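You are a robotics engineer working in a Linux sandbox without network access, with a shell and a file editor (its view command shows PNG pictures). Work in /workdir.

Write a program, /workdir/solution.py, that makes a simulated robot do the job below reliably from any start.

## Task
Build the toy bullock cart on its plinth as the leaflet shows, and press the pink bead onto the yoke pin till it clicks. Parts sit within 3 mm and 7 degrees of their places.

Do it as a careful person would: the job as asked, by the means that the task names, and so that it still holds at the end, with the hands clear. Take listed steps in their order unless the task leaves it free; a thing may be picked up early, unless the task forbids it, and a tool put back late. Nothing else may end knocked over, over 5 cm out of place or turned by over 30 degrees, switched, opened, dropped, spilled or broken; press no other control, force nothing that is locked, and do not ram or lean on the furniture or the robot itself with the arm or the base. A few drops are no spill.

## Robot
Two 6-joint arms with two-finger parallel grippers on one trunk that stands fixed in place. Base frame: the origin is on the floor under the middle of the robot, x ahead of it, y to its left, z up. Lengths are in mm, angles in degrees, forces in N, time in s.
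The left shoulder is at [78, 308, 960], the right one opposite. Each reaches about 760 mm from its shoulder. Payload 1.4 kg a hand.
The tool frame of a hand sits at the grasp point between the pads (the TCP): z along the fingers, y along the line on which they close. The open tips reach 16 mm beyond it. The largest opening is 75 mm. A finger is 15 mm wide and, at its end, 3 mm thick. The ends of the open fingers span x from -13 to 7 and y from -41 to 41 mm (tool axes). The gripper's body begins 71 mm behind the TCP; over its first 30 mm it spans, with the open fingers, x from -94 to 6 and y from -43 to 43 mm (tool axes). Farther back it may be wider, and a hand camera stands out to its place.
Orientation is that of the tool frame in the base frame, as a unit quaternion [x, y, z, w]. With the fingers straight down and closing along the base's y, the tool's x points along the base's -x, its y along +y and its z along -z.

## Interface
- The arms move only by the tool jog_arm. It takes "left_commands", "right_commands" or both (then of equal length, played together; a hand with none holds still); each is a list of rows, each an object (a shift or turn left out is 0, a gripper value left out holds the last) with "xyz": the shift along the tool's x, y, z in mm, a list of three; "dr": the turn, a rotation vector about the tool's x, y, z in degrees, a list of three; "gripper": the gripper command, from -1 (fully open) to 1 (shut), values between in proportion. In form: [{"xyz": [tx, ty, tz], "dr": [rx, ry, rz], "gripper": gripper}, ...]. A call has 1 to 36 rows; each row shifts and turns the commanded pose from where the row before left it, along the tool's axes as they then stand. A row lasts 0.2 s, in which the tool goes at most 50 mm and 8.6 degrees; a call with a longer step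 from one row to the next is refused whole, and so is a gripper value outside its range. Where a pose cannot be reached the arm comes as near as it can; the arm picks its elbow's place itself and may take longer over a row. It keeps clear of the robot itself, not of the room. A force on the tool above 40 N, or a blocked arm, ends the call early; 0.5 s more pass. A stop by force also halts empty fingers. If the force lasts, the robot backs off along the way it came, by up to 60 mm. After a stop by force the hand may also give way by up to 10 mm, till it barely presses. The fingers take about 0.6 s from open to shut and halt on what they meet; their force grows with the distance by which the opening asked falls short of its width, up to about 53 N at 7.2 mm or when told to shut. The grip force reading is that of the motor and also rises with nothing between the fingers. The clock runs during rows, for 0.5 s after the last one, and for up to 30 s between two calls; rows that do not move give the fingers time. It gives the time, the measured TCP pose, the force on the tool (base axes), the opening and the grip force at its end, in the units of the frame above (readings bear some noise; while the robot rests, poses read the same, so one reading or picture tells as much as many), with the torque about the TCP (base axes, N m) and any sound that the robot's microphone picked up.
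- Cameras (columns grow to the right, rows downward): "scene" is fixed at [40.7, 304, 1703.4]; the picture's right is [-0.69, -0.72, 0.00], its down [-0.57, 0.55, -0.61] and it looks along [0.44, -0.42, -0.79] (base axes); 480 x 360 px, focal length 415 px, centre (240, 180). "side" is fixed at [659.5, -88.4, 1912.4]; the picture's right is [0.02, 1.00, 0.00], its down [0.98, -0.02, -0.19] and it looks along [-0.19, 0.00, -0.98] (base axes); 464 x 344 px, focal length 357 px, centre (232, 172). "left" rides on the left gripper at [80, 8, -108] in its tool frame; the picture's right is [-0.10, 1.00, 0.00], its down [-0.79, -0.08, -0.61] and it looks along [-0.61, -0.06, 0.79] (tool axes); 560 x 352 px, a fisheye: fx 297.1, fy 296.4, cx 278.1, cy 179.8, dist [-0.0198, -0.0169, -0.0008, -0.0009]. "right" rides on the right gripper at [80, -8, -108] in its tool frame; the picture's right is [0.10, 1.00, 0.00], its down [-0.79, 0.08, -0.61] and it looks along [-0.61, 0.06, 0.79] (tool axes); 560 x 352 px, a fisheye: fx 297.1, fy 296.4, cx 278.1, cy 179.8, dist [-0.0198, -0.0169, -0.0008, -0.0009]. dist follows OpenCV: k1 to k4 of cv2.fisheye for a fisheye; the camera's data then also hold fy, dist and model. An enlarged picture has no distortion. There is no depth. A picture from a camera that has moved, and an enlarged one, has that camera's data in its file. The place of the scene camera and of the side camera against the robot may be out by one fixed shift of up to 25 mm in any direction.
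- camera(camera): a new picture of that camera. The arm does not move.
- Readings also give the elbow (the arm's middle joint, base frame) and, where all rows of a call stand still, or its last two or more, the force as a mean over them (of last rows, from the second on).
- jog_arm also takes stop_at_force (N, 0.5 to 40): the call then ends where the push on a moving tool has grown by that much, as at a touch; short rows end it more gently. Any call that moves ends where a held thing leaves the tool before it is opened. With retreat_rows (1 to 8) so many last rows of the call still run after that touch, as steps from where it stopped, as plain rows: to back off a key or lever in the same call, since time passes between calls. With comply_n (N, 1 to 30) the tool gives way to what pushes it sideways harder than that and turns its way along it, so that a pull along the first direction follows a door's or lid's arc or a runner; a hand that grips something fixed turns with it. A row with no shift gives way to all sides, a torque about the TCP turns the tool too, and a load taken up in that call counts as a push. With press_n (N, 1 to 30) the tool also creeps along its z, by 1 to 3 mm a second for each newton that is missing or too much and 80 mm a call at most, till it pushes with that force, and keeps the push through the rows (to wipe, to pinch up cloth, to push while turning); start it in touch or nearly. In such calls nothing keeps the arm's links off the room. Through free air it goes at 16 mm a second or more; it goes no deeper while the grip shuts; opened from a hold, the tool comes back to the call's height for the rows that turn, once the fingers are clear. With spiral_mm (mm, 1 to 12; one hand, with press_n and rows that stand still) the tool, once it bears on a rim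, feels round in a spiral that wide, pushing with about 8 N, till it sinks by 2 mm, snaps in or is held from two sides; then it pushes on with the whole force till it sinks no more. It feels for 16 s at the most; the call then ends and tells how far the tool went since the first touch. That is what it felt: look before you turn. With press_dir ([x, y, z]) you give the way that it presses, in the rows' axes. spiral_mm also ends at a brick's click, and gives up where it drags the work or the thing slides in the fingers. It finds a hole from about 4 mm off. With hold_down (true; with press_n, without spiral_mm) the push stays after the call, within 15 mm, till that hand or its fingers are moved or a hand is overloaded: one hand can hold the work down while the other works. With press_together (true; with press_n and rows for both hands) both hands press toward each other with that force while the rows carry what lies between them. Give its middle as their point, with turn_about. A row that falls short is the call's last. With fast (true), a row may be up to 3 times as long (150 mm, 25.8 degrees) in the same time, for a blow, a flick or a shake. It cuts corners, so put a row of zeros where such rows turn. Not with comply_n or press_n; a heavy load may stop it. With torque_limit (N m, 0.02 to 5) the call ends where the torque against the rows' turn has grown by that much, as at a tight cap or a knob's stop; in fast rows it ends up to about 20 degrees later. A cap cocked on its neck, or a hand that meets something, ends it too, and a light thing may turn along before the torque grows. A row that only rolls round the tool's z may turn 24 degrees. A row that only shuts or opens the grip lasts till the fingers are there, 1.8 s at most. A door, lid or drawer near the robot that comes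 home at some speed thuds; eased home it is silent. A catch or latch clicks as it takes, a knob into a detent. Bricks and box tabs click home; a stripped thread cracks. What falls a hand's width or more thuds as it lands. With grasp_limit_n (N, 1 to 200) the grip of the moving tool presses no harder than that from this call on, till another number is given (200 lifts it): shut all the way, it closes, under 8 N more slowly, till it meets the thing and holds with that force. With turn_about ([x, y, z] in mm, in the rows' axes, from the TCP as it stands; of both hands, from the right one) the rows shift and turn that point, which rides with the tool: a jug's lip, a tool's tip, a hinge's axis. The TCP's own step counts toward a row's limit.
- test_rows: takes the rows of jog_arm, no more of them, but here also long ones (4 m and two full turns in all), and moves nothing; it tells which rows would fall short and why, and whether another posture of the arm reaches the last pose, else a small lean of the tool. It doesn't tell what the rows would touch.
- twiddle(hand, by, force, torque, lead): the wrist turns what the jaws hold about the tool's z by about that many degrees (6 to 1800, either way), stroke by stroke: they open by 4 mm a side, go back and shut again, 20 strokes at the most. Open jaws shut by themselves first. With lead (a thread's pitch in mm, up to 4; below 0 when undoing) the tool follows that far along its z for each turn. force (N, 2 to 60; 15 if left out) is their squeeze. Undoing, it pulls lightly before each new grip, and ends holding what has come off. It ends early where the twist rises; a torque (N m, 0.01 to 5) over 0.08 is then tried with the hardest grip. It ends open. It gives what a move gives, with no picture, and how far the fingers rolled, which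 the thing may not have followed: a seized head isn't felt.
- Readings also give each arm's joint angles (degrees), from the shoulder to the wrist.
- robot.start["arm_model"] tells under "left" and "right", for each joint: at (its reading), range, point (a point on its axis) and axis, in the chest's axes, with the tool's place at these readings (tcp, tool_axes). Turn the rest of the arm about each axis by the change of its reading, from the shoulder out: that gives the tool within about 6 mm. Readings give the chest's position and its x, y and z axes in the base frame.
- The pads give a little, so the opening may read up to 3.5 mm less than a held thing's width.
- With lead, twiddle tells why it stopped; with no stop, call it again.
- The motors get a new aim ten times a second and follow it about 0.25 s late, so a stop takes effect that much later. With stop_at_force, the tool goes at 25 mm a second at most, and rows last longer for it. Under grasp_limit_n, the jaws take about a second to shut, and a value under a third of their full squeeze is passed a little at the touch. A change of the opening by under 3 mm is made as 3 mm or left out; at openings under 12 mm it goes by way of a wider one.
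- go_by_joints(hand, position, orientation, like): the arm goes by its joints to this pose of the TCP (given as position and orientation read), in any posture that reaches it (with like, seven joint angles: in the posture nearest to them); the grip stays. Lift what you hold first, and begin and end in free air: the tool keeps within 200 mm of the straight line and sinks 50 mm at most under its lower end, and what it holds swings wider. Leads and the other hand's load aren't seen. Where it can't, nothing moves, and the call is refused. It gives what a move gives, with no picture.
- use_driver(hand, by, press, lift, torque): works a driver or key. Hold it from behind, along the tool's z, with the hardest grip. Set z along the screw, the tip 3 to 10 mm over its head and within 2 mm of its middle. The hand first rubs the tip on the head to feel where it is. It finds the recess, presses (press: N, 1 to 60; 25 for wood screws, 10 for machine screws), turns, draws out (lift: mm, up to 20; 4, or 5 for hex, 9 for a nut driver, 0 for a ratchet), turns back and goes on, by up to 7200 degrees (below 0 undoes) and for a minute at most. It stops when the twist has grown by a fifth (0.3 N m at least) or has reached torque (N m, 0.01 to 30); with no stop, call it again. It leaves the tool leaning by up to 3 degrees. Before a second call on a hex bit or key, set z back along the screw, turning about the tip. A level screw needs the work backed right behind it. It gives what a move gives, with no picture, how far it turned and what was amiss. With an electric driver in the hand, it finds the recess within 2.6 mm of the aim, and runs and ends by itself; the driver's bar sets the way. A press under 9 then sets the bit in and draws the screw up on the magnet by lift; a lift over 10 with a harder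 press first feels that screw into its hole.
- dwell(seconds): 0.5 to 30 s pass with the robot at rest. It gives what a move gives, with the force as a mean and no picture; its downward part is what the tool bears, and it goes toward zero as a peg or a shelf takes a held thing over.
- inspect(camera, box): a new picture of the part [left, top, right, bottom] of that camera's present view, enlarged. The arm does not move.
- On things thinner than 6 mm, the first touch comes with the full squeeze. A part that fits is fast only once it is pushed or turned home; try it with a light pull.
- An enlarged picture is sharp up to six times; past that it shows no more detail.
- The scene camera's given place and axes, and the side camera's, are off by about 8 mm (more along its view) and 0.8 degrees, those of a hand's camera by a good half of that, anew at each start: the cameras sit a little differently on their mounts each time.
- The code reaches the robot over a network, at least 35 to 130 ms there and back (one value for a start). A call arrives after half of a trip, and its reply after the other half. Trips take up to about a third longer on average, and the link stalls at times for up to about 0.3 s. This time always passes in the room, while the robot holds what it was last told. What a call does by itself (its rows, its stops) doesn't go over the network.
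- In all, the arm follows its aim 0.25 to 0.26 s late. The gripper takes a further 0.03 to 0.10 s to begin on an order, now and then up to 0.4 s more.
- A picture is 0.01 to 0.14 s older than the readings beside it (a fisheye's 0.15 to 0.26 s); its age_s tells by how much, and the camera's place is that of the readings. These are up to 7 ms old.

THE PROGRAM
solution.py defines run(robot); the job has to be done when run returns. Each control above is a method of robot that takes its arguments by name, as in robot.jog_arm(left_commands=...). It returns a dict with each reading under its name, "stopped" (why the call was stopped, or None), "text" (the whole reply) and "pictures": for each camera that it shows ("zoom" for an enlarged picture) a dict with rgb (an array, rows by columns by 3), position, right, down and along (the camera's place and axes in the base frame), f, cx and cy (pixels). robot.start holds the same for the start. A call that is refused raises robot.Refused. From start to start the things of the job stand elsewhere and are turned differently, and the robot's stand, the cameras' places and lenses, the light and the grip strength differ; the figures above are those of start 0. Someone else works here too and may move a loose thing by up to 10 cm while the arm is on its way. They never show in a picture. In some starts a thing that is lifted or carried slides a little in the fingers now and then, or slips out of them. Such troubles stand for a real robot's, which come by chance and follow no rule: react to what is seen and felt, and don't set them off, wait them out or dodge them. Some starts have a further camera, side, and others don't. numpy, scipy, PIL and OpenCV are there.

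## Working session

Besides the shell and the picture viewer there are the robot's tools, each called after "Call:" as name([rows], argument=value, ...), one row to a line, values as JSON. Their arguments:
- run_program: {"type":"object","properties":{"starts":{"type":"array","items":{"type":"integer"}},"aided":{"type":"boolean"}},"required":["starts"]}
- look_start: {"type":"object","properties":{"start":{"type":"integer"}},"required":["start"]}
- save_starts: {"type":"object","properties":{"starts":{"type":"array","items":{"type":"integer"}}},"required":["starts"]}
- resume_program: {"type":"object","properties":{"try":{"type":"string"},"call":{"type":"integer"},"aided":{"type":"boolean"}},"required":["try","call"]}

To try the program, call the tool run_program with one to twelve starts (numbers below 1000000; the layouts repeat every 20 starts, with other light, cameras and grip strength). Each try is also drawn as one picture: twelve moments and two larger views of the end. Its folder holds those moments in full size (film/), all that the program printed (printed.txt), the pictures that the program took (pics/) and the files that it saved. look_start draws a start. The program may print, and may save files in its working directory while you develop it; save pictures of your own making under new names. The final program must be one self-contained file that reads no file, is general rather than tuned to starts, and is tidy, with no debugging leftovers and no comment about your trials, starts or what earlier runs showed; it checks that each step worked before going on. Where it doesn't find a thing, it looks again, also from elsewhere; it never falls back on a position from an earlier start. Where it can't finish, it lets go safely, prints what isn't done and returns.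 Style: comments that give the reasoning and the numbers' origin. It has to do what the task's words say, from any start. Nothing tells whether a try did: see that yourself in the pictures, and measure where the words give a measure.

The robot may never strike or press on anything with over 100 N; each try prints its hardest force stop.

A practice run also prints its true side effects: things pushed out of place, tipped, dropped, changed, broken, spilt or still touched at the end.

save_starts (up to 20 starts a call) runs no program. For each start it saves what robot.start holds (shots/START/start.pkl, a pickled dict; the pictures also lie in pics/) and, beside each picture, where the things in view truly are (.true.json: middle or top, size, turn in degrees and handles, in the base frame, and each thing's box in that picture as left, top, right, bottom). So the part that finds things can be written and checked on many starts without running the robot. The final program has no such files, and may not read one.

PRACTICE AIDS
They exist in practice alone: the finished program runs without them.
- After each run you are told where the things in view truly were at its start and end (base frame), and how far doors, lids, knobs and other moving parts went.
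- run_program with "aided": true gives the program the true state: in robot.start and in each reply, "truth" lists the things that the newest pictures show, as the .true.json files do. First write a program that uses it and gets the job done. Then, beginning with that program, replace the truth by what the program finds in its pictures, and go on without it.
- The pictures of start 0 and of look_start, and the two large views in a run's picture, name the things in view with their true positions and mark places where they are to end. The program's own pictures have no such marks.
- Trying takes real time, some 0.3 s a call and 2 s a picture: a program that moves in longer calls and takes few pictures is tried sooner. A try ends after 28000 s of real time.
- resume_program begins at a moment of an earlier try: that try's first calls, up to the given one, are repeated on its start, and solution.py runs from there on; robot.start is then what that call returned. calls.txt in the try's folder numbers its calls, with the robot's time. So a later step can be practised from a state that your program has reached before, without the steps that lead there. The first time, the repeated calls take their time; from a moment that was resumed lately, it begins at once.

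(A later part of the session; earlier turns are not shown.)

```bash
cd /workdir && cat src/g_plan.py src/h_move.py
```

```text
# ---------------------------------------------------------------- planning grasps and ways

class Grasps:
    """All ways to hold a kind of part: tool poses in its frame (grasps, symmetric copies), widths and costs."""

    def __init__(self, kind):
        points, found = kind.shape.points, []
        for point, closing, cost in kind.pinches:
            for side in (1, -1)[:1 if kind.round else 2]:
                across = along(side * np.array(closing), point) @ turn(X, 90 * DEG)
                x, y, z = carry(inverse(across), points).T
                width = 2 * abs(y[(np.hypot(x, z) < 4) & (abs(y) < OPEN / 2)]).max()
                if cost >= 5:       # by two edges
                    width = 2 * abs(y[np.hypot(x, z) < 7]).max()
                near = points[abs(y) > width / 2 - 0.5]
                for angle, depth in itertools.product(range(0, 360, 12), (3, 8, 11.5)):
                    tool = across @ turn(Y, angle * DEG) @ shift(0, 0, -depth)
                    if self.fits(carry(inverse(tool), near), width) and carry(inverse(tool), kind.shape.extremes)[:, 2].min() > -62:
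                        found.append((tool, width, cost + 0.8 * (depth / 11.5) ** 4, depth))
        tools, self.widths, self.costs, self.depths = map(np.array, zip(*found))
        self.tools = kind.copies @ tools[:, None]

    @staticmethod
    def fits(points, width):
        """Whether fingers that close to that width meet the part nowhere but at the pinch."""
        x, y, z = points.T
        back, front, inner, outer = finger_spans(z)
        gap = abs(y) - width / 2
        return not np.any((z < 17.5) & (x > back - 1.5) & (x < front + 1.5) & (gap > inner + 0.7) & (gap < outer + 8))


def hand_balls():
    """Balls (x, y, z, radius, finger) that cover the hand, with margins that grow away from the fingertips."""
    balls, z = [], 14.0
    while z > -70:
        back, front, _, outer = finger_spans(z)
        radius = max(2, 0.5 * outer)
        balls += [(x, side * (outer - radius), z, radius + 0.5 + 0.05 * (16 - z), side) for side in (1, -1)
                  for x in np.linspace(back + radius, front - radius, int((front - back) / radius / 1.9) + 1)]
        z -= 1.7 * radius
    balls += [(x, y, -83, 19, 0) for x in (-84, -57, -30, -3) for y in (-39, -13, 13, 39)]
    balls += [(-44, 0, z, 38, 0) for z in (-110, -135)] + [(-44, 0, -166, 54, 0)]
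    balls += [(x, 0, -119, 17, 0) for x in (10, 32, 54)] + [(x, y, -114, 21, 0) for x in (72, 84) for y in (-6, 6)]
    return np.array(balls)


HAND_BALLS = hand_balls()
CHEST_FRONT, CHEST_TOP = 125, 965


def arm_balls(side, joints, openings):
    """Centres and radii of the balls of the hand and the forearm, in each of these postures."""
    poses = link_poses(side, joints)
    centres = HAND_BALLS[:, :3] + np.asarray(openings)[..., None, None] / 2 * HAND_BALLS[:, 4:] * Y
    elbow, wrist = poses[1][:, None, :3, 3], poses[2][:, None, :3, 3]
    forearm = wrist + np.linspace(0, 1, 6)[:, None] * (elbow - wrist)
    return np.hstack([carry(poses[-1], centres), forearm]), np.r_[HAND_BALLS[:, 3], np.full(6, 55)]


class Room:
    """Tells how far an arm stays from the things on the table, from the table and from the robot's chest."""

    FAR = 30

    def __init__(self, world, without=None):
        self.world = world
        things = [thing for thing in world.scenery if isinstance(thing, Thing) and not thing.rides_on(without)]
        self.tree = cKDTree(np.vstack([np.zeros((1, 3))] + [carry(thing.pose(), thing.shape.points) for thing in things]))

    def gaps(self, centres, radii):
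        gaps = np.minimum(centres[..., 2] - TABLE_TOP, np.maximum(centres[..., 0] - CHEST_FRONT, centres[..., 2] - CHEST_TOP))
        for these in radii < 8, (radii >= 8) & (radii < 25), radii >= 25:
            if these.any():
                distances = self.tree.query(centres[:, these], distance_upper_bound=radii[these].max() + self.FAR)[0]
                gaps[:, these] = np.minimum(gaps[:, these], distances)
        return np.minimum((gaps - radii).min(1), self.FAR)

    def arm_gaps(self, hand, joints, openings):
        return self.gaps(*arm_balls(hand.side, joints, openings))

    def costs(self, hand, tools, openings, lift, exact=True):
        """The cost of taking or leaving a part with the tool at each of these poses: the open hand comes or goes
        along its z, the part along the lift. If not exact, only the ground is reckoned with."""
        costs = np.full(len(tools), np.inf)
        tips = carry(tools, np.array([(x, y, 15) for x in (-6, 6) for y in (-1, 1)]) * np.c_[np.ones(len(tools)), openings / 2 + 2,
                                                                                       np.ones(len(tools))][:, None])
        index = np.flatnonzero((tools[:, 2, 2] < 0.1) & (tips[..., 2].min(1) > TABLE_TOP))
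        joints = hand.joints_for(tools[index])
        index, joints = index[np.isfinite(strain(joints))], joints[np.isfinite(strain(joints))]
        postures = [joints, hand.joints_for(tools[index] @ shift(-BACK_OFF * Z)), hand.joints_for(shift(lift) @ tools[index])]
        lean = angle_between(tools[index, :3, 2], -Z) / (50 * DEG)
        costs[index] = np.max([strain(joints) for joints in postures], 0) + lean ** 2
        keep = np.isfinite(costs[index])
        postures.insert(1, (postures[0] + postures[1]) / 2)
        for joints in postures if exact else postures[:1]:
            these = index[keep]
            if len(these):
                centres, radii = arm_balls(hand.side, joints[keep], openings[these])
                gaps = self.gaps(centres, radii) if exact else (centres[..., 2] - self.world.ground(centres) - radii).min(1)
                costs[these] += np.where(gaps > 0, (4 if joints is postures[0] else 1) * np.exp(-gaps / 3), np.inf)
                keep = np.isfinite(costs[index])
        return costs


BACK_OFF = 45       # how far from a grasp the open hand waits


def outside_cart(points):
    """How far points (in the plinth's frame) lie outside the plinth and the lanes along which the wheels come."""
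    flat = points[..., :2]
    return np.minimum((abs(flat) - PLINTH_HALF).max(-1), (abs(flat - (BED_X, 0)) - (25, 95)).max(-1))


class Station:
    """A pose in which a part rests: on the ground (no base), or fitted to a base along its own z, that deep.
    The tips are the points of the part that go in first; unless given, the end of a peg."""

    def __init__(self, base, local, depth=0.0, tips=None):
        self.base, self.local, self.depth = base, local, depth
        self.tips = np.array([-depth * Z] if tips is None else tips, float)

    def pose(self):
        return self.local if self.base is None else self.base.pose() @ self.local

    def way_out(self):
        return Z if self.base is None else self.pose()[:3, 2]

    def mouths(self):
        """Where the tips are as they first touch."""
        return carry(self.pose(), self.tips + self.depth * Z)

    def lift(self):
        return (self.depth + 22) * self.way_out()

    def misfit(self, part):
        """The part's pose relative to the station, as the symmetric copy that fits best."""
        poses = inverse(self.pose()) @ part.pose() @ inverse(part.kind.copies)
        return poses[np.argmax(np.trace(poses, axis1=1, axis2=2))]

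    def holds(self, part):
        """Whether the part sits here, with some margin to the 3 mm and 7 degrees that are allowed."""
        misfit = self.misfit(part)
        turned = angle_between(misfit[:3, 2], Z) if part.kind.round else np.linalg.norm(rotvec(misfit))
        return np.linalg.norm(carry(misfit, self.tips) - self.tips, axis=1).max() < 2.5 and turned < 5.5 * DEG


class Route:
    """The cheapest way to bring a part to one of its goals, if need be by putting it down and taking it anew."""

    REGRASP = 7

    def __init__(self, world, hands, part, goals, spare):
        self.world, self.hands, self.part, self.goals, self.spare = world, hands, part, goals, spare
        self.room = Room(world, part)
        if part.kind.grasps is None:
            part.kind.grasps = Grasps(part.kind)
        if goals is None:       # anywhere out of the way
            spots = self.spots()
            self.goals = goals = spots[::len(spots) // 17 + 1]
        self.grasps, self.stations = part.kind.grasps, list(goals)
        self.tables, self.exact = [self.table(goal, True).min(-1) for goal in goals], set(range(len(goals)))

    def opening(self, width, station):
        """Fingers that leave a fitted part open less than those that come for a loose one."""
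        return np.clip(width + (7 if station in self.goals and station.depth else self.spare), 13, OPEN)

    def table(self, station, exact):
        """Costs by hand, grasp and symmetric copy."""
        tools, shape = (station.pose() @ self.grasps.tools).reshape(-1, 4, 4), self.grasps.tools.shape[:2]
        openings = self.opening(np.repeat(self.grasps.widths, shape[1]), station)
        return np.array([self.room.costs(hand, tools, openings, station.lift(), exact).reshape(shape) + self.grasps.costs[:, None] / 2
                         for hand in self.hands])

    def spots(self):
        """Free, level places within easy reach, with the part in all its steady poses; and the free holes made for it."""
        world, shape = self.world, self.part.shape
        grid = np.array([(x, y, 0.0) for x in range(260, 580, 15) for y in range(-600, 600, 15)])
        rims = world.ground(grid[:, None] + (shape.reach + 8) * SPREAD_OUT[::5])
        grid[:, 2] = rims.max(1)
        others = self.room.tree.data[self.room.tree.data[:, 2] > world.ground(self.room.tree.data) + 3]
        free = cKDTree(others[:, :2]).query(grid[:, :2])[0] - shape.reach
        handy = abs(np.hypot(grid[:, 0] - 60, abs(grid[:, 1]) - 300) - 420)
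        worth = np.minimum(free, 60) - 0.15 * handy
        worth[(np.ptp(rims, axis=1) > 0) | (free < 12) | ~world.on_table(grid, shape.reach + 30)] = -np.inf
        for pose in world.plinth.pose(), world.plinth_place:
            worth[outside_cart(carry(inverse(pose), grid)) < shape.reach + 15] = -np.inf
        stations = [Station(tray, pose, -shape.points[:, 2].min()) for tray, pose in self.part.homes
                    if self.part not in world.racked
                    and self.room.tree.query(carry(tray.pose() @ pose, 20 * Z))[0] > 14]
        for side in (1, 1, 1, -1, -1, -1, 0, 0):        # some for each hand, some between them
            here = np.where(side * grid[:, 1] > 0 if side else abs(grid[:, 1]) < 220, worth, -np.inf)
            if here.max() > -np.inf:
                point = grid[here.argmax()]
                worth[np.linalg.norm(grid - point, axis=1) < 90] = -np.inf
                poses = world.settle(shape, shift(point) @ self.part.kind.steady_turns @ shift(-shape.middle))
                stations += [Station(None, pose) for pose in poses]
        return stations

    def best(self, first_costs):
        """The number of the best next station and the whole cost, given what it costs to get to each station."""
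        totals = first_costs(True)
        if totals[:len(self.goals)].min() < self.REGRASP + 2:
            return totals[:len(self.goals)].argmin(), totals[:len(self.goals)].min()
        if len(self.stations) == len(self.goals):
            self.stations += self.spots()
            self.tables += [self.table(station, False).min(-1) for station in self.stations[len(self.goals):]]
        while True:
            tables = np.array(self.tables)
            to_go = np.where(np.arange(len(tables)) < len(self.goals), 0, np.inf)
            for _ in range(3):
                holding = (tables + to_go[:, None, None]).min(0)
                to_go = np.minimum(to_go, (tables + holding).min((1, 2)) + self.REGRASP)
            totals = first_costs(False) + to_go
            chain = [totals.argmin()]
            while chain[-1] >= len(self.goals) and len(chain) < 4:
                chain.append(np.argmin((tables[chain[-1]] + tables).min((1, 2)) + to_go + np.isin(range(len(tables)), chain) * 99))
            if self.exact.issuperset(chain) or totals.min() == np.inf:
                return chain[0], totals.min()
            for number in set(chain) - self.exact:
                self.tables[number] = self.table(self.stations[number], True).min(-1)
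                self.exact.add(number)

    def pick(self, station, penalty):
        """The hand, the grasp's width and its tool pose (in the part's frame) to take the part from where it rests."""
        table = self.table(station, True) + penalty
        number, cost = self.best(lambda _: (table.min(-1) + np.array(self.tables)).min((1, 2)))
        if cost == np.inf:
            return None
        hand, grasp, copy = np.unravel_index(np.argmin(table + self.tables[number][..., None]), table.shape)
        self.cost, self.next = cost, self.stations[number]
        return self.hands[hand], self.grasps.widths[grasp], self.grasps.tools[grasp, copy]

    def put(self, hand):
        """The next station for the part as it really sits in the hand, and the symmetric copy to go for."""
        tools, known, self.room = self.part.kind.copies @ inverse(self.part.local), {}, Room(self.world, self.part)

        def costs(number):
            station, exact = self.stations[number], number in self.exact
            if (number, exact) not in known:
                openings = np.full(len(tools), self.opening(hand.width + 1, station))
                known[number, exact] = self.room.costs(hand, station.pose() @ tools, openings, station.lift(), exact)
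            return known[number, exact]

        number, cost = self.best(lambda _: np.array([costs(number).min() for number in range(len(self.stations))]))
        return None if cost == np.inf else (self.stations[number], self.part.kind.copies[costs(number).argmin()])


# ---------------------------------------------------------------- getting about, and looking

def around(point, radius):
    return point + radius * SPREAD_OUT


class Robot:
    """Both arms and all cameras, with what is known of the things."""

    PARKED = np.array([75, -5, 95, 80, 0, 0]) * DEG       # the left hand up and out to its side

    def __init__(self, robot):
        self.world = World()
        self.hands = [Hand(self.world, robot, name) for name in ('left', 'right')]
        self.cameras = [Camera(self.world, robot, name) for name in ('scene', 'side') if name in robot.start['pictures']]
        self.not_at = {name: [] for name in self.world.kinds}      # places that looked right from afar, and weren't

    def other(self, hand):
        return self.hands[hand is self.hands[0]]

    def balls(self, hand, joints, opening):
        """The balls that cover an arm and what it holds, in each of these postures."""
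        centres, radii = arm_balls(hand.side, joints, np.full(len(joints), opening))
        if hand.held is not None:
            points = hand.held.shape.points
            points = np.vstack([points[(steps(100, 1) * len(points)).astype(int)], hand.held.shape.extremes[::2]])
            centres = np.hstack([centres, carry(link_poses(hand.side, joints)[-1] @ hand.held.local, points)])
            radii = np.r_[radii, np.full(len(points), 2)]
        tools = link_poses(hand.side, joints)[-1]
        return carry(hand.true_pose(tools) @ inverse(tools), centres), radii

    def gaps_between_arms(self, hand, joints):
        other = self.other(hand)
        (mine, radii), (others, other_radii) = self.balls(hand, joints, OPEN), self.balls(other, other.joints[None], other.width)
        some, few = np.flatnonzero((radii > 10) | (np.arange(len(radii)) % 6 == 0)), (other_radii > 10) | (np.arange(len(other_radii)) % 6 == 0)
        distances = np.linalg.norm(mine[:, some, None] - others[0, few], axis=-1)
        return (distances - radii[some, None] - other_radii[few]).min((1, 2))

    def way_to(self, hand, goal, opening):
        """Postures that lead to the goal clear of all things, by raising the arm at either end if need be."""
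        room, best = Room(self.world, hand.held), (-np.inf,)
        for first, last in sorted(itertools.product((0, 6, 13, 22, 34), repeat=2), key=sum):
            path = [hand.joints] + [joints - up * DEG * np.eye(6)[1] for joints, up in ((hand.joints, first), (goal, last)) if up] + [goal]
            joints = np.vstack([np.linspace(a, b, int(abs(b - a).max() / (2 * DEG)) + 2) for a, b in zip(path, path[1:])])
            centres, radii = self.balls(hand, joints, max(opening, hand.width))
            gaps = room.gaps(centres, radii)
            # Near its ends a way can't be clearer than they are.
            travel = np.r_[0, np.cumsum(np.linalg.norm(np.diff(centres[:, 0], axis=0), axis=1))]
            needed = np.minimum(np.minimum(gaps[0] + 0.15 * travel, gaps[-1] + 0.15 * (travel[-1] - travel)), Room.FAR) - 4
            if (gaps - needed).min() > best[0]:
                best = (gaps - needed).min(), path[1:], joints
            if best[0] >= 0:
                break
        return best[1:]

    def travel(self, hand, goal, opening=None, leeway=45):
        """Takes an arm through free air to a posture; the other arm makes way if it has to."""
        if not np.all(np.isfinite(goal)):
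            raise Trouble('the place is out of reach')
        path, joints = self.way_to(hand, goal, hand.width if opening is None else opening)
        if self.gaps_between_arms(hand, joints).min() < min(leeway, self.gaps_between_arms(hand, joints[:1])[0] - 5):
            self.park(self.other(hand))
        hand.go(path, opening=opening)

    def park(self, hand):
        goal = self.PARKED * (hand.side, 1, 1, 1, 1, 1)
        if abs(goal - hand.joints).max() > 5 * DEG:
            hand.go(self.way_to(hand, goal, hand.width)[0])

    def seen_share(self, eye, points, without):
        """The share of the points that nothing hides from the eye."""
        shown = [(thing.shape, thing.pose()) for thing in self.world.scenery if thing not in without.body]
        return np.mean(Stage(shown, eye).cast(unit(points - eye))[0] > np.linalg.norm(points - eye, axis=1) - 3)

    def view(self, hands, points, distances, steep, across=None):
        """Brings the camera of one of these empty hands to where it sees the points, looking down about that
        steeply (degrees) and, if a line of sight is given, across that line. Returns the hand, or None."""
        target, options, room = points.mean(0), [], Room(self.world)
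        azimuth, down, roll, distance = (grid.ravel() for grid in np.meshgrid(
            np.arange(-120, 121, 15) * DEG, np.arange(20, 90, 11) * DEG, np.arange(-90, 91, 30) * DEG, distances))
        # The fingers fill one half of the picture, so the target goes into the other half.
        cameras = (shift(target) @ turn(Z, azimuth) @ turn(Y, down + 90 * DEG) @ turn(Z, roll + 90 * DEG)
                   @ shift(-distance[:, None] * Z) @ turn(X, -15 * DEG))
        for hand in [hand for hand in hands if hand.held is None]:
            joints = hand.joints_for(cameras @ inverse(hand.camera.local))
            costs = (strain(joints) + ((down / DEG - steep) / 25) ** 2 + (distance - distances[0]) / 100
                     + np.linalg.norm(joints - hand.joints, axis=1))
            if across is not None:
                costs += 4 * dot(unit(target - cameras[:, :3, 3]), across) ** 2
            best = np.argsort(np.nan_to_num(costs, nan=np.inf))[:min(300, np.isfinite(costs).sum())]
            if len(best):
                apart = self.gaps_between_arms(hand, joints[best]) > (60 if len(hands) == 1 else -np.inf)
                best = best[apart & (room.gaps(*self.balls(hand, joints[best], OPEN)) > 22)]
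                options += [(costs[k], hand, joints[k], cameras[k, :3, 3]) for k in best]
        best = (np.inf, None, None)
        for cost, hand, joints, eye in sorted(options, key=lambda option: option[0])[:60]:
            if cost < best[0]:
                best = min(best, (cost + 8 * (1 - self.seen_share(eye, points, hand)), hand, joints), key=lambda option: option[0])
        if best[1] is not None:
            self.travel(best[1], best[2], OPEN)
        return best[1]

    def look(self, camera, points, *focus):
        """Takes a picture of these points and corrects the belief by it."""
        return self.see(camera.zoom(points), focus)

    def see(self, picture, focus):
        """If a thing in focus doesn't fit, the picture is read again, allowing for a small and then a large jolt."""
        world = self.world
        things = [thing for thing in world.scenery if isinstance(thing, Thing) and (not focus or thing.shape.reach > 140 or any(
            np.linalg.norm(thing.middle() - other.middle()) < other.shape.reach + 60 for other in focus))]
        things += [finger for hand in self.hands for finger in hand.fingers if picture.camera.hand is not None]
        before, best, strays = world.remember(), (-np.inf,), []
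        for jolt in (0, 1, 3):
            for hand in self.hands:     # the joints have some play even at rest
                hand.wander(0.7 + 12 * jolt ** 2 * (hand is picture.camera.hand or hand.held in focus))
            for thing in strays:
                thing.jolt(jolt)
            support = world.track(picture, things)
            worth = sum(support.get(thing, world.FAIR) for thing in focus) - 0.03 * jolt
            if worth > best[0]:
                best = worth, support, world.remember(), picture.edges
            world.restore(before)
            strays += [thing for thing in focus if support.get(thing, 1) < world.GOOD - 0.05 * (jolt > 0) and thing not in strays]
            if all(best[1].get(thing, 1) >= world.GOOD - 0.07 * (jolt > 0) for thing in focus):
                break
        world.restore(best[2])
        picture.support, picture.edges, picture.jolt = best[1], best[3], jolt
        return picture

    def allowed(self, thing):
        """Where a thing can be: the trays stand to either side, the leaflet behind."""
        low, high = {'left tray': ((330, 100), (750, 520)), 'right tray': ((330, -550), (750, -130)), 'plinth': ((280, -300), (750, 250)),
                     'leaflet': ((680, -500), (1100, 500))}.get(thing.name, ((200, -750), (850, 750)))

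        def allowed(points):
            fine = np.all((points[..., :2] > low) & (points[..., :2] < high), -1)
            if thing.shape.reach < 140:
                fine = fine & self.world.on_table(points, 12)
            for place in self.not_at[thing.name]:
                fine = fine & (np.linalg.norm((points - place)[..., :2], axis=-1) > 18)
            return fine
        return allowed

    def seek_in(self, pictures, things):
        world = self.world
        all_odds = [Odds(picture, world.scenery) for picture in pictures]
        for thing in things:
            if thing not in world.scenery and world.find(thing, all_odds, self.allowed(thing)):
                thing.checked = False
                if thing.shape.reach > 140:
                    for picture in pictures:
                        world.track(picture, [other for other in world.scenery if other.rides_on(thing)])

    @staticmethod
    def patch(x, y, half_x, half_y):
        return np.array([(x + a, y + b, z) for a in (-half_x, half_x) for b in (-half_y, half_y) for z in (TABLE_TOP, TABLE_TOP + 60)])

    def search(self, things, near=None):
        """Seeks whichever of these things have no known place: with the fixed cameras, then from above with a hand."""
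        world = self.world

        def missing():
            return [thing for thing in things if thing not in world.scenery]

        for camera in self.cameras:
            if missing():
                for hand in self.hands:
                    self.park(hand)
                pictures = [self.look(camera, self.patch(520, y, 260, 250)) for y in (-400, -30, 340)]
                if world.table not in world.scenery:
                    wide = camera.zoom(self.patch(620, 0, 400, 700) + 250 * np.outer(np.arange(8) == 7, Z))
                    world.see_table(pictures + [wide])
                    self.seek_in(pictures, [world.left_tray, world.right_tray, world.plinth])
                    self.seek_in([wide], [world.leaflet])
                self.seek_in(pictures, things)
        edge = world.table.pose()[0, 3] + world.table.shape.points[:, 0].min()
        places = [np.array([edge + x, y, TABLE_TOP + 20]) for x in (110, 330) for y in (-480, -240, 0, 240, 480)]
        while missing() and places:
            first = missing()[0]
            hint = near if near is not None else (500, 350 if first.name in ('linchpin', 'bead') else -450, TABLE_TOP)
            place = places.pop(np.argmin(np.linalg.norm(np.subtract(places, hint), axis=1)))
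            hand = self.view(self.hands, around(place + 70 * Z, 1)[:1], (300, 360), 70)
            if hand is not None:
                self.seek_in([self.look(hand.camera, self.patch(*place[:2], 140, 150))], things)
        return not missing()

    def refind(self, thing, picture, radius):
        """Finds a thing anew near its believed place, however it may lie there."""
        world, place, before = self.world, thing.middle(), self.world.remember()
        world.forget(thing)
        found = world.find(thing, [Odds(picture, world.scenery)], lambda points: np.linalg.norm(
            (points - place)[..., :2], axis=-1) < radius, [(None, thing.pose())])
        if found:
            world.scenery += [other for other in before[2] if other.rides_on(thing) and other not in world.scenery]
        else:
            world.restore(before)
        thing.checked = found
        return found

    def spot(self, camera, thing, points):
        """Whether a thing shows about where it is believed to be; in doubt it is sought anew around there."""
        picture = self.look(camera, points, thing)
        return picture.support.get(thing, 0) >= World.GOOD or self.refind(thing, picture, 20 + thing.shape.reach / 2)

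    def locate(self, thing):
        """Makes sure, from near by, where and how a thing lies."""
        for _ in range(5):
            if thing in self.world.scenery and thing.checked:
                return
            if not self.search([thing], thing.middle() if thing.local[:3, 3].any() else None):
                break
            place, reach = thing.middle(), thing.shape.reach
            hand = self.view(self.hands, around(place + reach * Z, 1)[:1], (170 + reach, 240 + reach, 320 + reach), 65)
            if hand is not None and (self.refind(thing, self.look(hand.camera, around(place, reach + 40)), 45)
                                     or self.refind(thing, self.look(hand.camera, around(place, reach + 120)), 150)):
                return
            self.not_at[thing.name].append(place)
            self.world.forget(thing)
        self.not_at[thing.name] = []
        raise Trouble(f'the {thing.name} is nowhere to be seen')
```

```bash
cd /workdir && cat src/i_job.py; cat hook.py; cat x4.py; cat build.py
```

```text
# ---------------------------------------------------------------- picking and fitting

class Fitter(Robot):
    @staticmethod
    def span(hand, part):
        """Points that a picture of the part at the fingertips has to hold."""
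        points = carry(part.pose(), part.shape.extremes)
        points = points[np.linalg.norm(points - hand.pose()[:3, 3], axis=1) < 110]
        return np.vstack([points, around(hand.pose() @ (0, 0, 10, 1) @ np.eye(4, 3), 45)])

    def reach_for(self, part, goals):
        """Chooses a grasp that leads to one of the goals, and brings the open hand before it."""
        for _ in range(4):
            self.locate(part)
            rest = Station(None, part.pose(), 0 if part.parent is None else 12)
            for spare in (14, 8):
                route = Route(self.world, self.hands, part, goals, spare)
                choice = route.pick(rest, 0)
                if choice:
                    break
            else:
                raise Trouble(f'there is no way to take the {part.name} to its place')
            hand, width, grasp = choice
            tool = part.pose() @ grasp
            log('pick', part.name, hand.name, 'cost %.1f' % route.cost, 'direct' if route.next in route.goals else 'via', 'w %.1f' % width,
                'at', tool[:3, 3].round(), 'z', tool[:3, 2].round(2), 'grasp', grasp[:3, 3].round(), 'q', (hand.joints_for(tool) / DEG).round())
            self.travel(hand, hand.joints_for(tool @ shift(-BACK_OFF * Z)), route.opening(width, None))
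            part.jolt(0.5)
            if self.spot(hand.camera, part, np.vstack([self.span(hand, part), around(tool[:3, 3], 50)])):
                copies = part.kind.copies @ grasp
                changes = inverse(tool) @ part.pose() @ copies
                best = np.argmax(np.trace(changes, axis1=1, axis2=2))
                if np.linalg.norm(changes[best, :3, 3]) < 12 and np.linalg.norm(rotvec(changes[best])) < 12 * DEG:
                    return hand, route, width, copies[best]
        raise Trouble(f'the {part.name} does not stay where it is seen')

    def pick(self, part, goals):
        """Takes a part in a way that leads to one of its goals. Returns the hand and the route."""
        hand, route, width, grasp = self.reach_for(part, goals)

        def tool(gap=0):
            return part.pose() @ grasp @ shift(-gap * Z)

        def miss():
            return (inverse(hand.pose()) @ tool())[:3, 3]

        hand.slide(*[tool(0.8 * BACK_OFF)] * int(np.linalg.norm(miss()[:2]) > 3), tool(2))
        for _ in range(3):
            part.jolt(0.3)
            if self.look(hand.camera, self.span(hand, part), part).support.get(part, 0) < World.FAIR:
                part.checked = False
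                raise Trouble(f'the {part.name} is not between the fingers')
            if hand.trim(np.zeros((1, 3)), tool()[None, :3, 3], 1.8) < 6:
                break
        aside = miss()[1]
        log('  grasp error', miss().round(1), (rotvec(inverse(hand.pose()) @ tool()) / DEG).round(1))
        hand.grip(0)
        log('  width', hand.width)
        if not -4.5 < hand.width - width < 2.5:         # the pads give by up to 3.5 mm
            part.checked = False
            raise Trouble(f'the fingers closed to {hand.width:.0f} mm on the {part.name}, not to {width:.0f} mm')
        part.hand_over(hand)
        part.local, hand.held = shift(-aside * Y) @ part.local, part
        part.loosen(3, np.array([0.8, 1, 0.8]))
        hand.slide(shift(35 * Z) @ hand.pose(), pace=0.3)
        return hand, route

    def put_down(self, hand, station, copy):
        part = hand.held

        def tool(gap):
            return shift(gap * Z) @ station.pose() @ copy @ inverse(part.local)

        log('put', part.name, 'at', station.pose()[:3, 3].round(), 'up', station.pose()[:3, 2].round(2), 'z', tool(0)[:3, 2].round(2))
        self.travel(hand, hand.joints_for(tool(25)))
        self.look(hand.camera, around(part.middle(), min(part.shape.reach + 80, 150)), part)
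        hand.slide(tool(-2), pace=0.3, free=False)
        self.release(hand, None)
        part.put(None, self.world.settle(part.shape, station.pose() @ copy), 0.1, 0.1)
        part.jolt(1.5)
        self.spot(hand.camera, part, around(part.middle(), min(part.shape.reach + 40, 150)))

    def release(self, hand, base):
        """Opens the fingers as far as there is room for, and draws them back."""
        part, hand.held = hand.held, None
        part.hand_over(base)
        openings = np.clip(hand.width + np.array([20, 14, 9]), 13, OPEN)
        gaps = Room(self.world, part).arm_gaps(hand, np.tile(hand.joints, (3, 1)), openings)
        hand.grip(openings[np.argmax(np.minimum(gaps, 2.5))])
        hand.slide(hand.pose() @ shift(-BACK_OFF * Z), pace=0.4)

    def shaken(self, hand):
        """After a touch, the hand may have bent, the part slid in it, the plinth shifted and the bed rocked."""
        hand.wander(30)
        if hand.held is not None:
            hand.held.loosen(1.5, 0.5)
        self.world.plinth.jolt(0.6)
        for part in self.world.parts:
            if part.rides_on(self.world.plinth):
                part.loosen(0.7, 0.15)

    def fit_in(self, hand, station, copy):
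        """Fits the held part while its own camera and that of the other hand watch from two sides."""
        part, base, depth, tips = hand.held, station.base, station.depth, carry(inverse(copy), station.tips)

        def tool(gap):
            return shift(gap * station.way_out()) @ station.pose() @ copy @ inverse(part.local)

        def miss():
            """Where the tips are, from their seats and along the station's axes."""
            return carry(inverse(station.pose()) @ part.pose(), tips) - station.tips

        def tilt():
            return np.linalg.norm(rotvec(station.misfit(part))[:2 if part.kind.round else 3])

        def watch(*cameras, radius=50):
            seen = {}
            for camera in cameras:
                before = miss()
                points = np.vstack([around(station.mouths().mean(0), radius), station.mouths(), self.span(hand, part)])
                for thing, support in self.look(camera, points, part, base).support.items():
                    seen[thing] = max(support, seen.get(thing, 0))
                log('   miss', miss().round(2).tolist(), 'was', before.round(1).tolist(), (rotvec(station.misfit(part)) / DEG).round(1),
                    'sd', np.sqrt(np.diag(part.doubt(base, station.mouths()[0]))).round(2))
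            for thing in part, base:
                if seen.get(thing, 1) < World.FAIR:
                    raise Trouble(f'the {thing.name} is not where it should be')

        log('fit', part.name, 'at', station.pose()[:3, 3].round(), 'z', tool(0)[:3, 2].round(2), 'q', (hand.joints_for(tool(0)) / DEG).round())
        self.travel(hand, hand.joints_for(tool(depth + 25)))
        part.loosen(1, 0.3)
        watch(hand.camera, radius=80)
        hand.slide(tool(depth + 9), pace=0.3)
        points = np.vstack([station.mouths() + gap * station.way_out() for gap in (2, 8)])
        helper = self.view([self.other(hand)], points, (170, 220, 280, 350), 35, unit(points[0] - hand.camera.pose()[:3, 3]))
        cameras = [hand.camera] + ([] if helper is None else [helper.camera])
        try:
            for _ in range(8):
                watch(*cameras)
                if tilt() > 3 * DEG:
                    hand.slide(tool(depth + 9), pace=0.3)
                elif hand.trim(carry(part.local, tips), station.mouths(), 0.75, station.way_out(), 5) < 7:
                    hand.stab(carry(part.local, tips), station.mouths(), station.way_out(), depth + 2)
                    log('   stabbed', miss().round(2).tolist(), hand.force)
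                    self.shaken(hand)
                    if miss()[:, 2].max() < depth - 3.5:
                        watch(cameras[-1])
                    if miss()[:, 2].max() < depth - 3:
                        break
                    hand.slide(tool(depth + 6), pace=0.3)
                    self.shaken(hand)
            else:
                raise Trouble(f'the {part.name} does not go in')
            for _ in range(3):
                if part.name == 'bead':
                    hand.press(-station.way_out(), 30, 3)
                    log('   pressed', miss().round(2).tolist(), hand.reply['stopped'], hand.reply['text'][-300:].replace('\n', ' | '))
                elif miss()[:, 2].max() > 1.5:
                    hand.slide(tool(-4), pace=0.15, free=False)
                    log('   pushed', miss().round(2).tolist(), hand.force)
                else:
                    break
                self.shaken(hand)
                watch(cameras[-1])
                if miss()[:, 2].max() < 1.5:
                    break
        except Trouble:
            if hand.held is not None:
                hand.slide(shift((depth + 15 - min(miss()[:, 2].min(), depth)) * station.way_out()) @ hand.pose(), pace=0.3)
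            raise
        self.release(hand, base)
        self.shaken(hand)
        part.put(base, station.local @ copy, 2, 1.2)
        part.checked = False
        watch(cameras[-1])
        if not station.holds(part):
            watch(hand.camera)
        if not station.holds(part):
            raise Trouble(f'the {part.name} does not sit right')
        part.checked = True

    def bring(self, part, goals):
        """Takes a part to one of the goals, if need be by way of other places. Returns that goal."""
        for _ in range(5):
            hand = part.parent
            hand, route = (hand, Route(self.world, self.hands, part, goals, 14)) if hand in self.hands else self.pick(part, goals)
            choice = route.put(hand)
            if choice is None:
                raise Trouble(f'there is no place for the {part.name} as it is held')
            (self.fit_in if choice[0].depth else self.put_down)(hand, *choice)
            if choice[0] in route.goals:
                return choice[0]
        raise Trouble(f'the {part.name} got no nearer to its place')


# ---------------------------------------------------------------- the job

def leaflet_steps(world):
    """The parts in the leaflet's order, each with its places."""
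    plinth, bed, sides = world.plinth, world.bed, (1, -1)

    def pair(x):
        return [(x, 0, 0), (-x, 0, 0)]

    def on_deck(xs, ys):
        return [Station(bed, shift(x, y, DECK), 9) for x in xs for y in ys]

    stakes = np.multiply(STAKE_Y, sides)
    return [('bullock', [Station(plinth, shift(POCKET_X, side * POCKET_Y, POCKET_FLOOR), SLAB - POCKET_FLOOR, pair(34)) for side in sides]),
            ('bed', [Station(plinth, shift(BED_X, 0, POST_TOP), 8.7, pair(PEG_X))]),
            ('wheel', [Station(bed, along(side * Y, (0, side * (BOLSTER + HUB + 0.5), AXLE_Z)), 40, [-HUB * Z]) for side in sides]),
            ('linchpin', [Station(bed, shift(0, side * PIN_Y, AXLE_Z + 4.87), 11) for side in sides]),
            ('driver', on_deck([RIDER_X], [0])),
            ('churn', on_deck([-RIDER_X], [0])),
            ('yellow stake', on_deck([0], stakes)),
            ('red stake', on_deck([STAKE_X, -STAKE_X], stakes)),
            ('rail', [Station(bed, shift(0, y, DECK + STAKE_TOP), 12.2, pair(STAKE_X)) for y in stakes]),
            ('yoke', [Station(bed, shift(YOKE_X, 0, POLE_TOP) @ turn(Z, 90 * DEG), 16.6, pair(20))]),
            ('bead', [Station(bed, shift(YOKE_X, 0, 15), 10, [(0, 0, 0)])])]


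class Job(Fitter):
    PATIENCE = 4        # tries at one step

    def __init__(self, robot):
        super().__init__(robot)
        self.steps, self.fitted, self.plinth_ready = leaflet_steps(self.world), {}, False
        for name, stations in self.steps:
            for part in self.world.named(name):
                part.seats = [(station.base, station.local) for station in stations]

    def loose_parts(self):
        return [part for part in self.world.parts if part not in self.world.racked]

    def survey(self):
        world = self.world
        if not self.search([world.left_tray, world.right_tray, world.plinth] + self.loose_parts()):
            log('not all found')
        for part in self.loose_parts():
            self.locate(part)

    def choose_plinth_place(self):
        """Where both arms reach the bed, and one the yoke, without stretching; the trays have to stay clear."""
        world = self.world
        x, y, yaw = (grid.ravel() for grid in np.meshgrid(np.arange(340, 620, 10), np.arange(-200, 160, 10), np.arange(-180, 180, 10)))
        poses = shift(np.c_[x, y, np.full(len(x), TABLE_TOP)]) @ turn(Z, yaw * DEG)
        costs = np.zeros(len(poses))
        for place, side, weight in ((BED_X, 1, 2), (BED_X, -1, 2), (BED_X + YOKE_X, -1, 1), (BED_X + YOKE_X, 1, 0.3)):
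            distance = np.linalg.norm((poses @ (place, 0, 0, 1))[:, :2] - (60, 300 * side), axis=1)
            costs += weight * (np.maximum(0, distance - 470) / 50) ** 2
        corners = carry(poses, [(*(PLINTH_HALF * (a, b)), 0) for a in (1, -1) for b in (1, -1)])
        costs[~world.on_table(corners, 12).all(1)] = np.inf
        fixed = np.vstack([carry(thing.pose(), thing.shape.points[::7]) for thing in (world.left_tray, world.right_tray, world.leaflet)
                           if thing in world.scenery])
        fixed = fixed[fixed[:, 2] < TABLE_TOP + 14]
        loose = [carry(part.pose(), part.shape.extremes) for part in self.loose_parts()]
        best = (np.inf, None)
        for k in np.argsort(costs):
            if costs[k] >= best[0]:
                break
            gap = outside_cart(carry(inverse(poses[k]), fixed)).min()
            if gap > 8:
                crowded = sum(outside_cart(carry(inverse(poses[k]), points)).min() < 14 for points in loose)
                best = min(best, (costs[k] + 5 * np.exp(-gap / 14) + 3 * crowded, k))
        world.plinth_place = world.plinth.pose() if best[1] is None else poses[best[1]]
        log('plinth to', world.plinth_place[:3, 3].round(), yaw[best[1]], 'cost', best[0])

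    def place_plinth(self):
        world = self.world
        self.survey()
        self.choose_plinth_place()
        for part in self.loose_parts():
            if outside_cart(carry(inverse(world.plinth_place) @ part.pose(), part.shape.extremes)).min() < 14:
                self.bring(part, None)
        self.bring(world.plinth, [Station(None, world.plinth_place)])
        self.plinth_ready = True

    def add_part(self, name, stations):
        free = [station for station in stations if station not in self.fitted]
        parts = [part for part in self.world.named(name) if part not in self.fitted.values()]
        # What is in hand or half fitted comes first; of racked parts the nearest, which frees the way to the others.
        part = min(parts, key=lambda part: (part.parent not in self.hands + [free[0].base], part.middle()[0]))
        if part.parent not in self.hands:
            self.locate(part)
        there = [station for station in free if part.parent not in self.hands and station.holds(part)]
        station = there[0] if there else self.bring(part, free)
        part.hand_over(station.base)
        self.fitted[station] = part

    def audit(self):
        """Looks the cart over from near by; a part that isn't seen in its place counts as loose again."""
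        world, unseen = self.world, dict(self.fitted)
        self.locate(world.plinth)
        for _ in range(4):
            if not unseen:
                break
            points = np.array([station.pose() @ part.shape.points[part.shape.points[:, 2].argmax()].tolist().__add__([1]) for station, part in unseen.items()])[:, :3]
            hand = self.view(self.hands, points, (250, 320), 45)
            if hand is None:
                break
            for part in unseen.values():
                part.jolt(0.3)
            support = self.look(hand.camera, np.vstack([around(point, 45) for point in points]), world.plinth, *unseen.values()).support
            world.plinth.checked = support.get(world.plinth, 1) > World.FAIR
            self.locate(world.plinth)
            unseen = {station: part for station, part in unseen.items() if support.get(part, 0) < 0.5 or not station.holds(part)}
        for station, part in unseen.items():
            log('TROUBLE', 'audit', part.name)
            part.checked = False
            del self.fitted[station]
        return not unseen

    def recover(self, let_go):
        """Gets both hands into free air; a held part is put down if so wanted."""
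        for hand in self.hands:
            if hand.held is None and hand.width < OPEN - 3 and Room(self.world).arm_gaps(hand, hand.joints[None], [hand.width])[0] < 8:
                hand.grip(np.clip(hand.width + 9, 13, OPEN))
                hand.slide(hand.pose() @ shift(-BACK_OFF * Z), pace=0.4)
            elif hand.held is not None:
                hand.slide(shift(20 * Z) @ hand.pose(), pace=0.4)
                hand.held.jolt(1)
                if let_go:
                    self.bring(hand.held, None)

    def next_step(self):
        if not self.plinth_ready:
            return 'plinth', self.place_plinth
        for name, stations in self.steps:
            if not all(station in self.fitted for station in stations):
                return name, lambda: self.add_part(name, stations)
        return 'check', self.audit

    def build(self):
        """Does the first step that isn't done, till the finished cart has passed its check."""
        failures, shaken = collections.Counter(), False
        while True:
            name, step = self.next_step()
            try:
                if shaken:
                    shaken = False
                    self.recover(failures[name] % 2 == 0)
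                    if failures[name] > 1 and self.fitted and not self.audit():
                        continue
                checkpoint(self)
                if step() is True:
                    return
                failures[name] = (failures[name] + 1) * (name == 'check')
            except Trouble as trouble:
                log('TROUBLE', trouble)
                failures[name], shaken = failures[name] + 1, True
                if failures[name] >= self.PATIENCE:
                    raise


def log(*words):
    print(*words)


def checkpoint(job):
    pass
"""dev hook: appended to the built solution; records replies, draws pictures, logs"""
import sys,os,time,pickle,numpy as np,cv2
sys.path.insert(0,'/workdir')
import dev
LOG=[]
class Rec:
    def __init__(s,robot): s.robot=robot; s.start=robot.start; s.Refused=robot.Refused; s.n=0; s.t=0; s.t0=time.time(); s.limit=json.load(open('/workdir/plan.json')).get('limit',9000); s.f=open('replies.pkl','wb'); pickle.dump(('start',{},robot.start),s.f)
    def __getattr__(s,name):
        def call(**k):
            if time.time()-s.t0>s.limit: raise TimeoutError
            r=getattr(s.robot,name)(**k); s.n+=1; s.t=r.get('t',s.t); pickle.dump((name,k,r),s.f); s.f.flush(); s.last=r; return r
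        return call
class Replay:
    class Refused(Exception): pass
    def __init__(s,run,upto=10**9): s.f=open('/workdir/runs/%s/replies.pkl'%run,'rb'); s.start=pickle.load(s.f)[2]; s.n=0; s.t=0; s.upto=upto
    def __getattr__(s,name):
        def call(**k):
            if s.n>=s.upto: raise EOFError
            n,k0,r=pickle.load(s.f); s.n+=1; s.t=r.get('t',s.t); s.last=r
            if n!=name: raise EOFError('diverged at %d: %s vs %s'%(s.n,n,name))
            return r
        return call
def install(ns,robot,draw='o'):
    t0=time.time(); np.set_printoptions(suppress=True,linewidth=200,legacy='1.25')
    LOG[:]=[open('log.txt','w')]
    def log(*w):
        print('[%d %.0f/%.0f]'%(robot.n,robot.t,time.time()-t0),*w,flush=True,file=LOG[0])
        if w and w[0]=='TROUBLE': print(robot.n,*w[1:])
    ns['log']=log
    if draw: os.makedirs(draw,exist_ok=True)
    look=ns['Robot'].look
    def look2(self,camera,points,*focus):
        p=look(self,camera,points,*focus)
        if draw:
            p.raw=robot.last['pictures']['zoom']['rgb']
            im=dev.overlay(self.world,p,scale=1.5,flip=camera.hand is not None,edges=getattr(p,'edges',[]))
            cv2.imwrite('%s/%04d.jpg'%(draw,robot.n),im[...,::-1],[1,88])
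        log('    look',camera.name,'j%d'%p.jolt,' '.join('%s %.2f'%(t.name.split()[-1][:5],v) for t,v in p.support.items() if t in focus or v<.45 and t.name!='finger'))
        return p
    ns['Robot'].look=look2
    find=ns['World'].find
    def find2(self,thing,odds,allowed,*a):
        del ns['DEBUG'][:]; r=find(self,thing,odds,allowed,*a); b=sorted(ns['DEBUG'],key=lambda d:-d[3])[:2]
        log('    find',thing.name,r,(thing.middle().round(),thing.pose()[:3,2].round(2)) if r else '',['%.0f %.2f %.0f'%d[1:4] for d in b]); return r
    ns['World'].find=find2
    return log


import io,types,traceback,json,glob
def dump(ns,job,path):
    class P(pickle.Pickler):
        def persistent_id(s,o):
            if isinstance(o,(Rec,Replay)): return ('robot',)
            if isinstance(o,type) and ns.get(o.__name__) is o and o.__module__==ns['Job'].__module__: return ('class',o.__name__)
            for k,v in named.items():
                if o is v: return ('obj',k)
        def reducer_override(s,o):
            if type(o).__module__==ns['Job'].__module__ and ns.get(type(o).__name__) is type(o):
                return (blank,(type(o),),o.__dict__)
            return NotImplemented
    w=job.world; named={}
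    for k,v in w.kinds.items(): named['k'+k]=v; named['s'+k]=v.shape
    ids={id(v):k for k,v in named.items()}
    def pid(s,o):
        if isinstance(o,(Rec,Replay)): return ('robot',)
        if isinstance(o,type) and ns.get(o.__name__) is o and o.__module__==ns['Job'].__module__: return ('class',o.__name__)
        if id(o) in ids: return ('obj',ids[id(o)])
    P.persistent_id=pid
    P(open(path,'wb')).dump(job)
def blank(c): return object.__new__(c)
def load(ns,robot,path):
    kinds=ns['make_kinds']()
    class U(pickle.Unpickler):
        def persistent_load(s,p):
            if p[0]=='robot': return robot
            if p[0]=='class': return ns[p[1]]
            return kinds[p[1][1:]] if p[1][0]=='k' else kinds[p[1][1:]].shape
    return U(open(path,'rb')).load()
def main(ns,robot,draw='o'):
    robot=Rec(robot); log=install(ns,robot,draw); os.makedirs('ck',exist_ok=True); job=None
    t=robot.start.get('t',0)
    if t>0:   # resumed: take the checkpoint with this robot time
        for f in sorted(glob.glob('/workdir/runs/*/ck/*.json'),reverse=True):
            c=json.load(open(f))
            if c['start']==os.getcwd().split('start')[-1] and abs(c['t']-t)<0.06:
                job=load(ns,robot,f[:-5]+'.pkl'); robot.n=c['n']; robot.t=t; log('resumed',f); break
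        else: print('no checkpoint for t',t); return
    def checkpoint(job):
        dump(ns,job,'ck/%04d.pkl'%robot.n); json.dump(dict(t=robot.t,n=robot.n,start=os.getcwd().split('start')[-1]),open('ck/%04d.json'%robot.n,'w')); log('CHECKPOINT',robot.n,len(job.fitted))
    ns['checkpoint']=checkpoint
    job=job or ns['Job'](robot)
    try: ns.get('experiment',ns['Job'].build)(job); end='DONE'
    except Exception as e: traceback.print_exc(file=LOG[0]); end='FAILED %r'%e
    log(end); print(end,'fitted',len(job.fitted),'calls',robot.n,'t %.0f'%robot.t)


def experiment(job):
    import os, json, sys
    start = os.getcwd().split('start')[-1]
    plan = json.load(open('/workdir/plan.json'))
    plan = plan.get(start, plan.get('all', {}))
    if 'only' in plan:
        steps = {name: stations for name, stations in leaflet_steps(job.world)}
        old = dict(job.steps)
        job.steps = [(name, old.get(name, steps[name])[:count]) for name, count in plan['only']]
    job.PATIENCE = plan.get('patience', 4)
    while True:
        try:
            return job.build()
        except Trouble:
            name = job.next_step()[0]
            log('TROUBLE', 'giving up on', name)
            if name in ('plinth', 'bed', 'check') or not plan.get('skip'):
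                raise
            job.steps = [step for step in job.steps if step[0] != name]
            job.recover(True)


def run(robot):
    import sys; sys.path.insert(0,'/workdir'); import hook
    hook.main(globals(),robot)
import sys,dev
tail=open(sys.argv[1]).read() if len(sys.argv)>1 else ''
open('/workdir/solution.py','w').write(dev.source()+tail)
```

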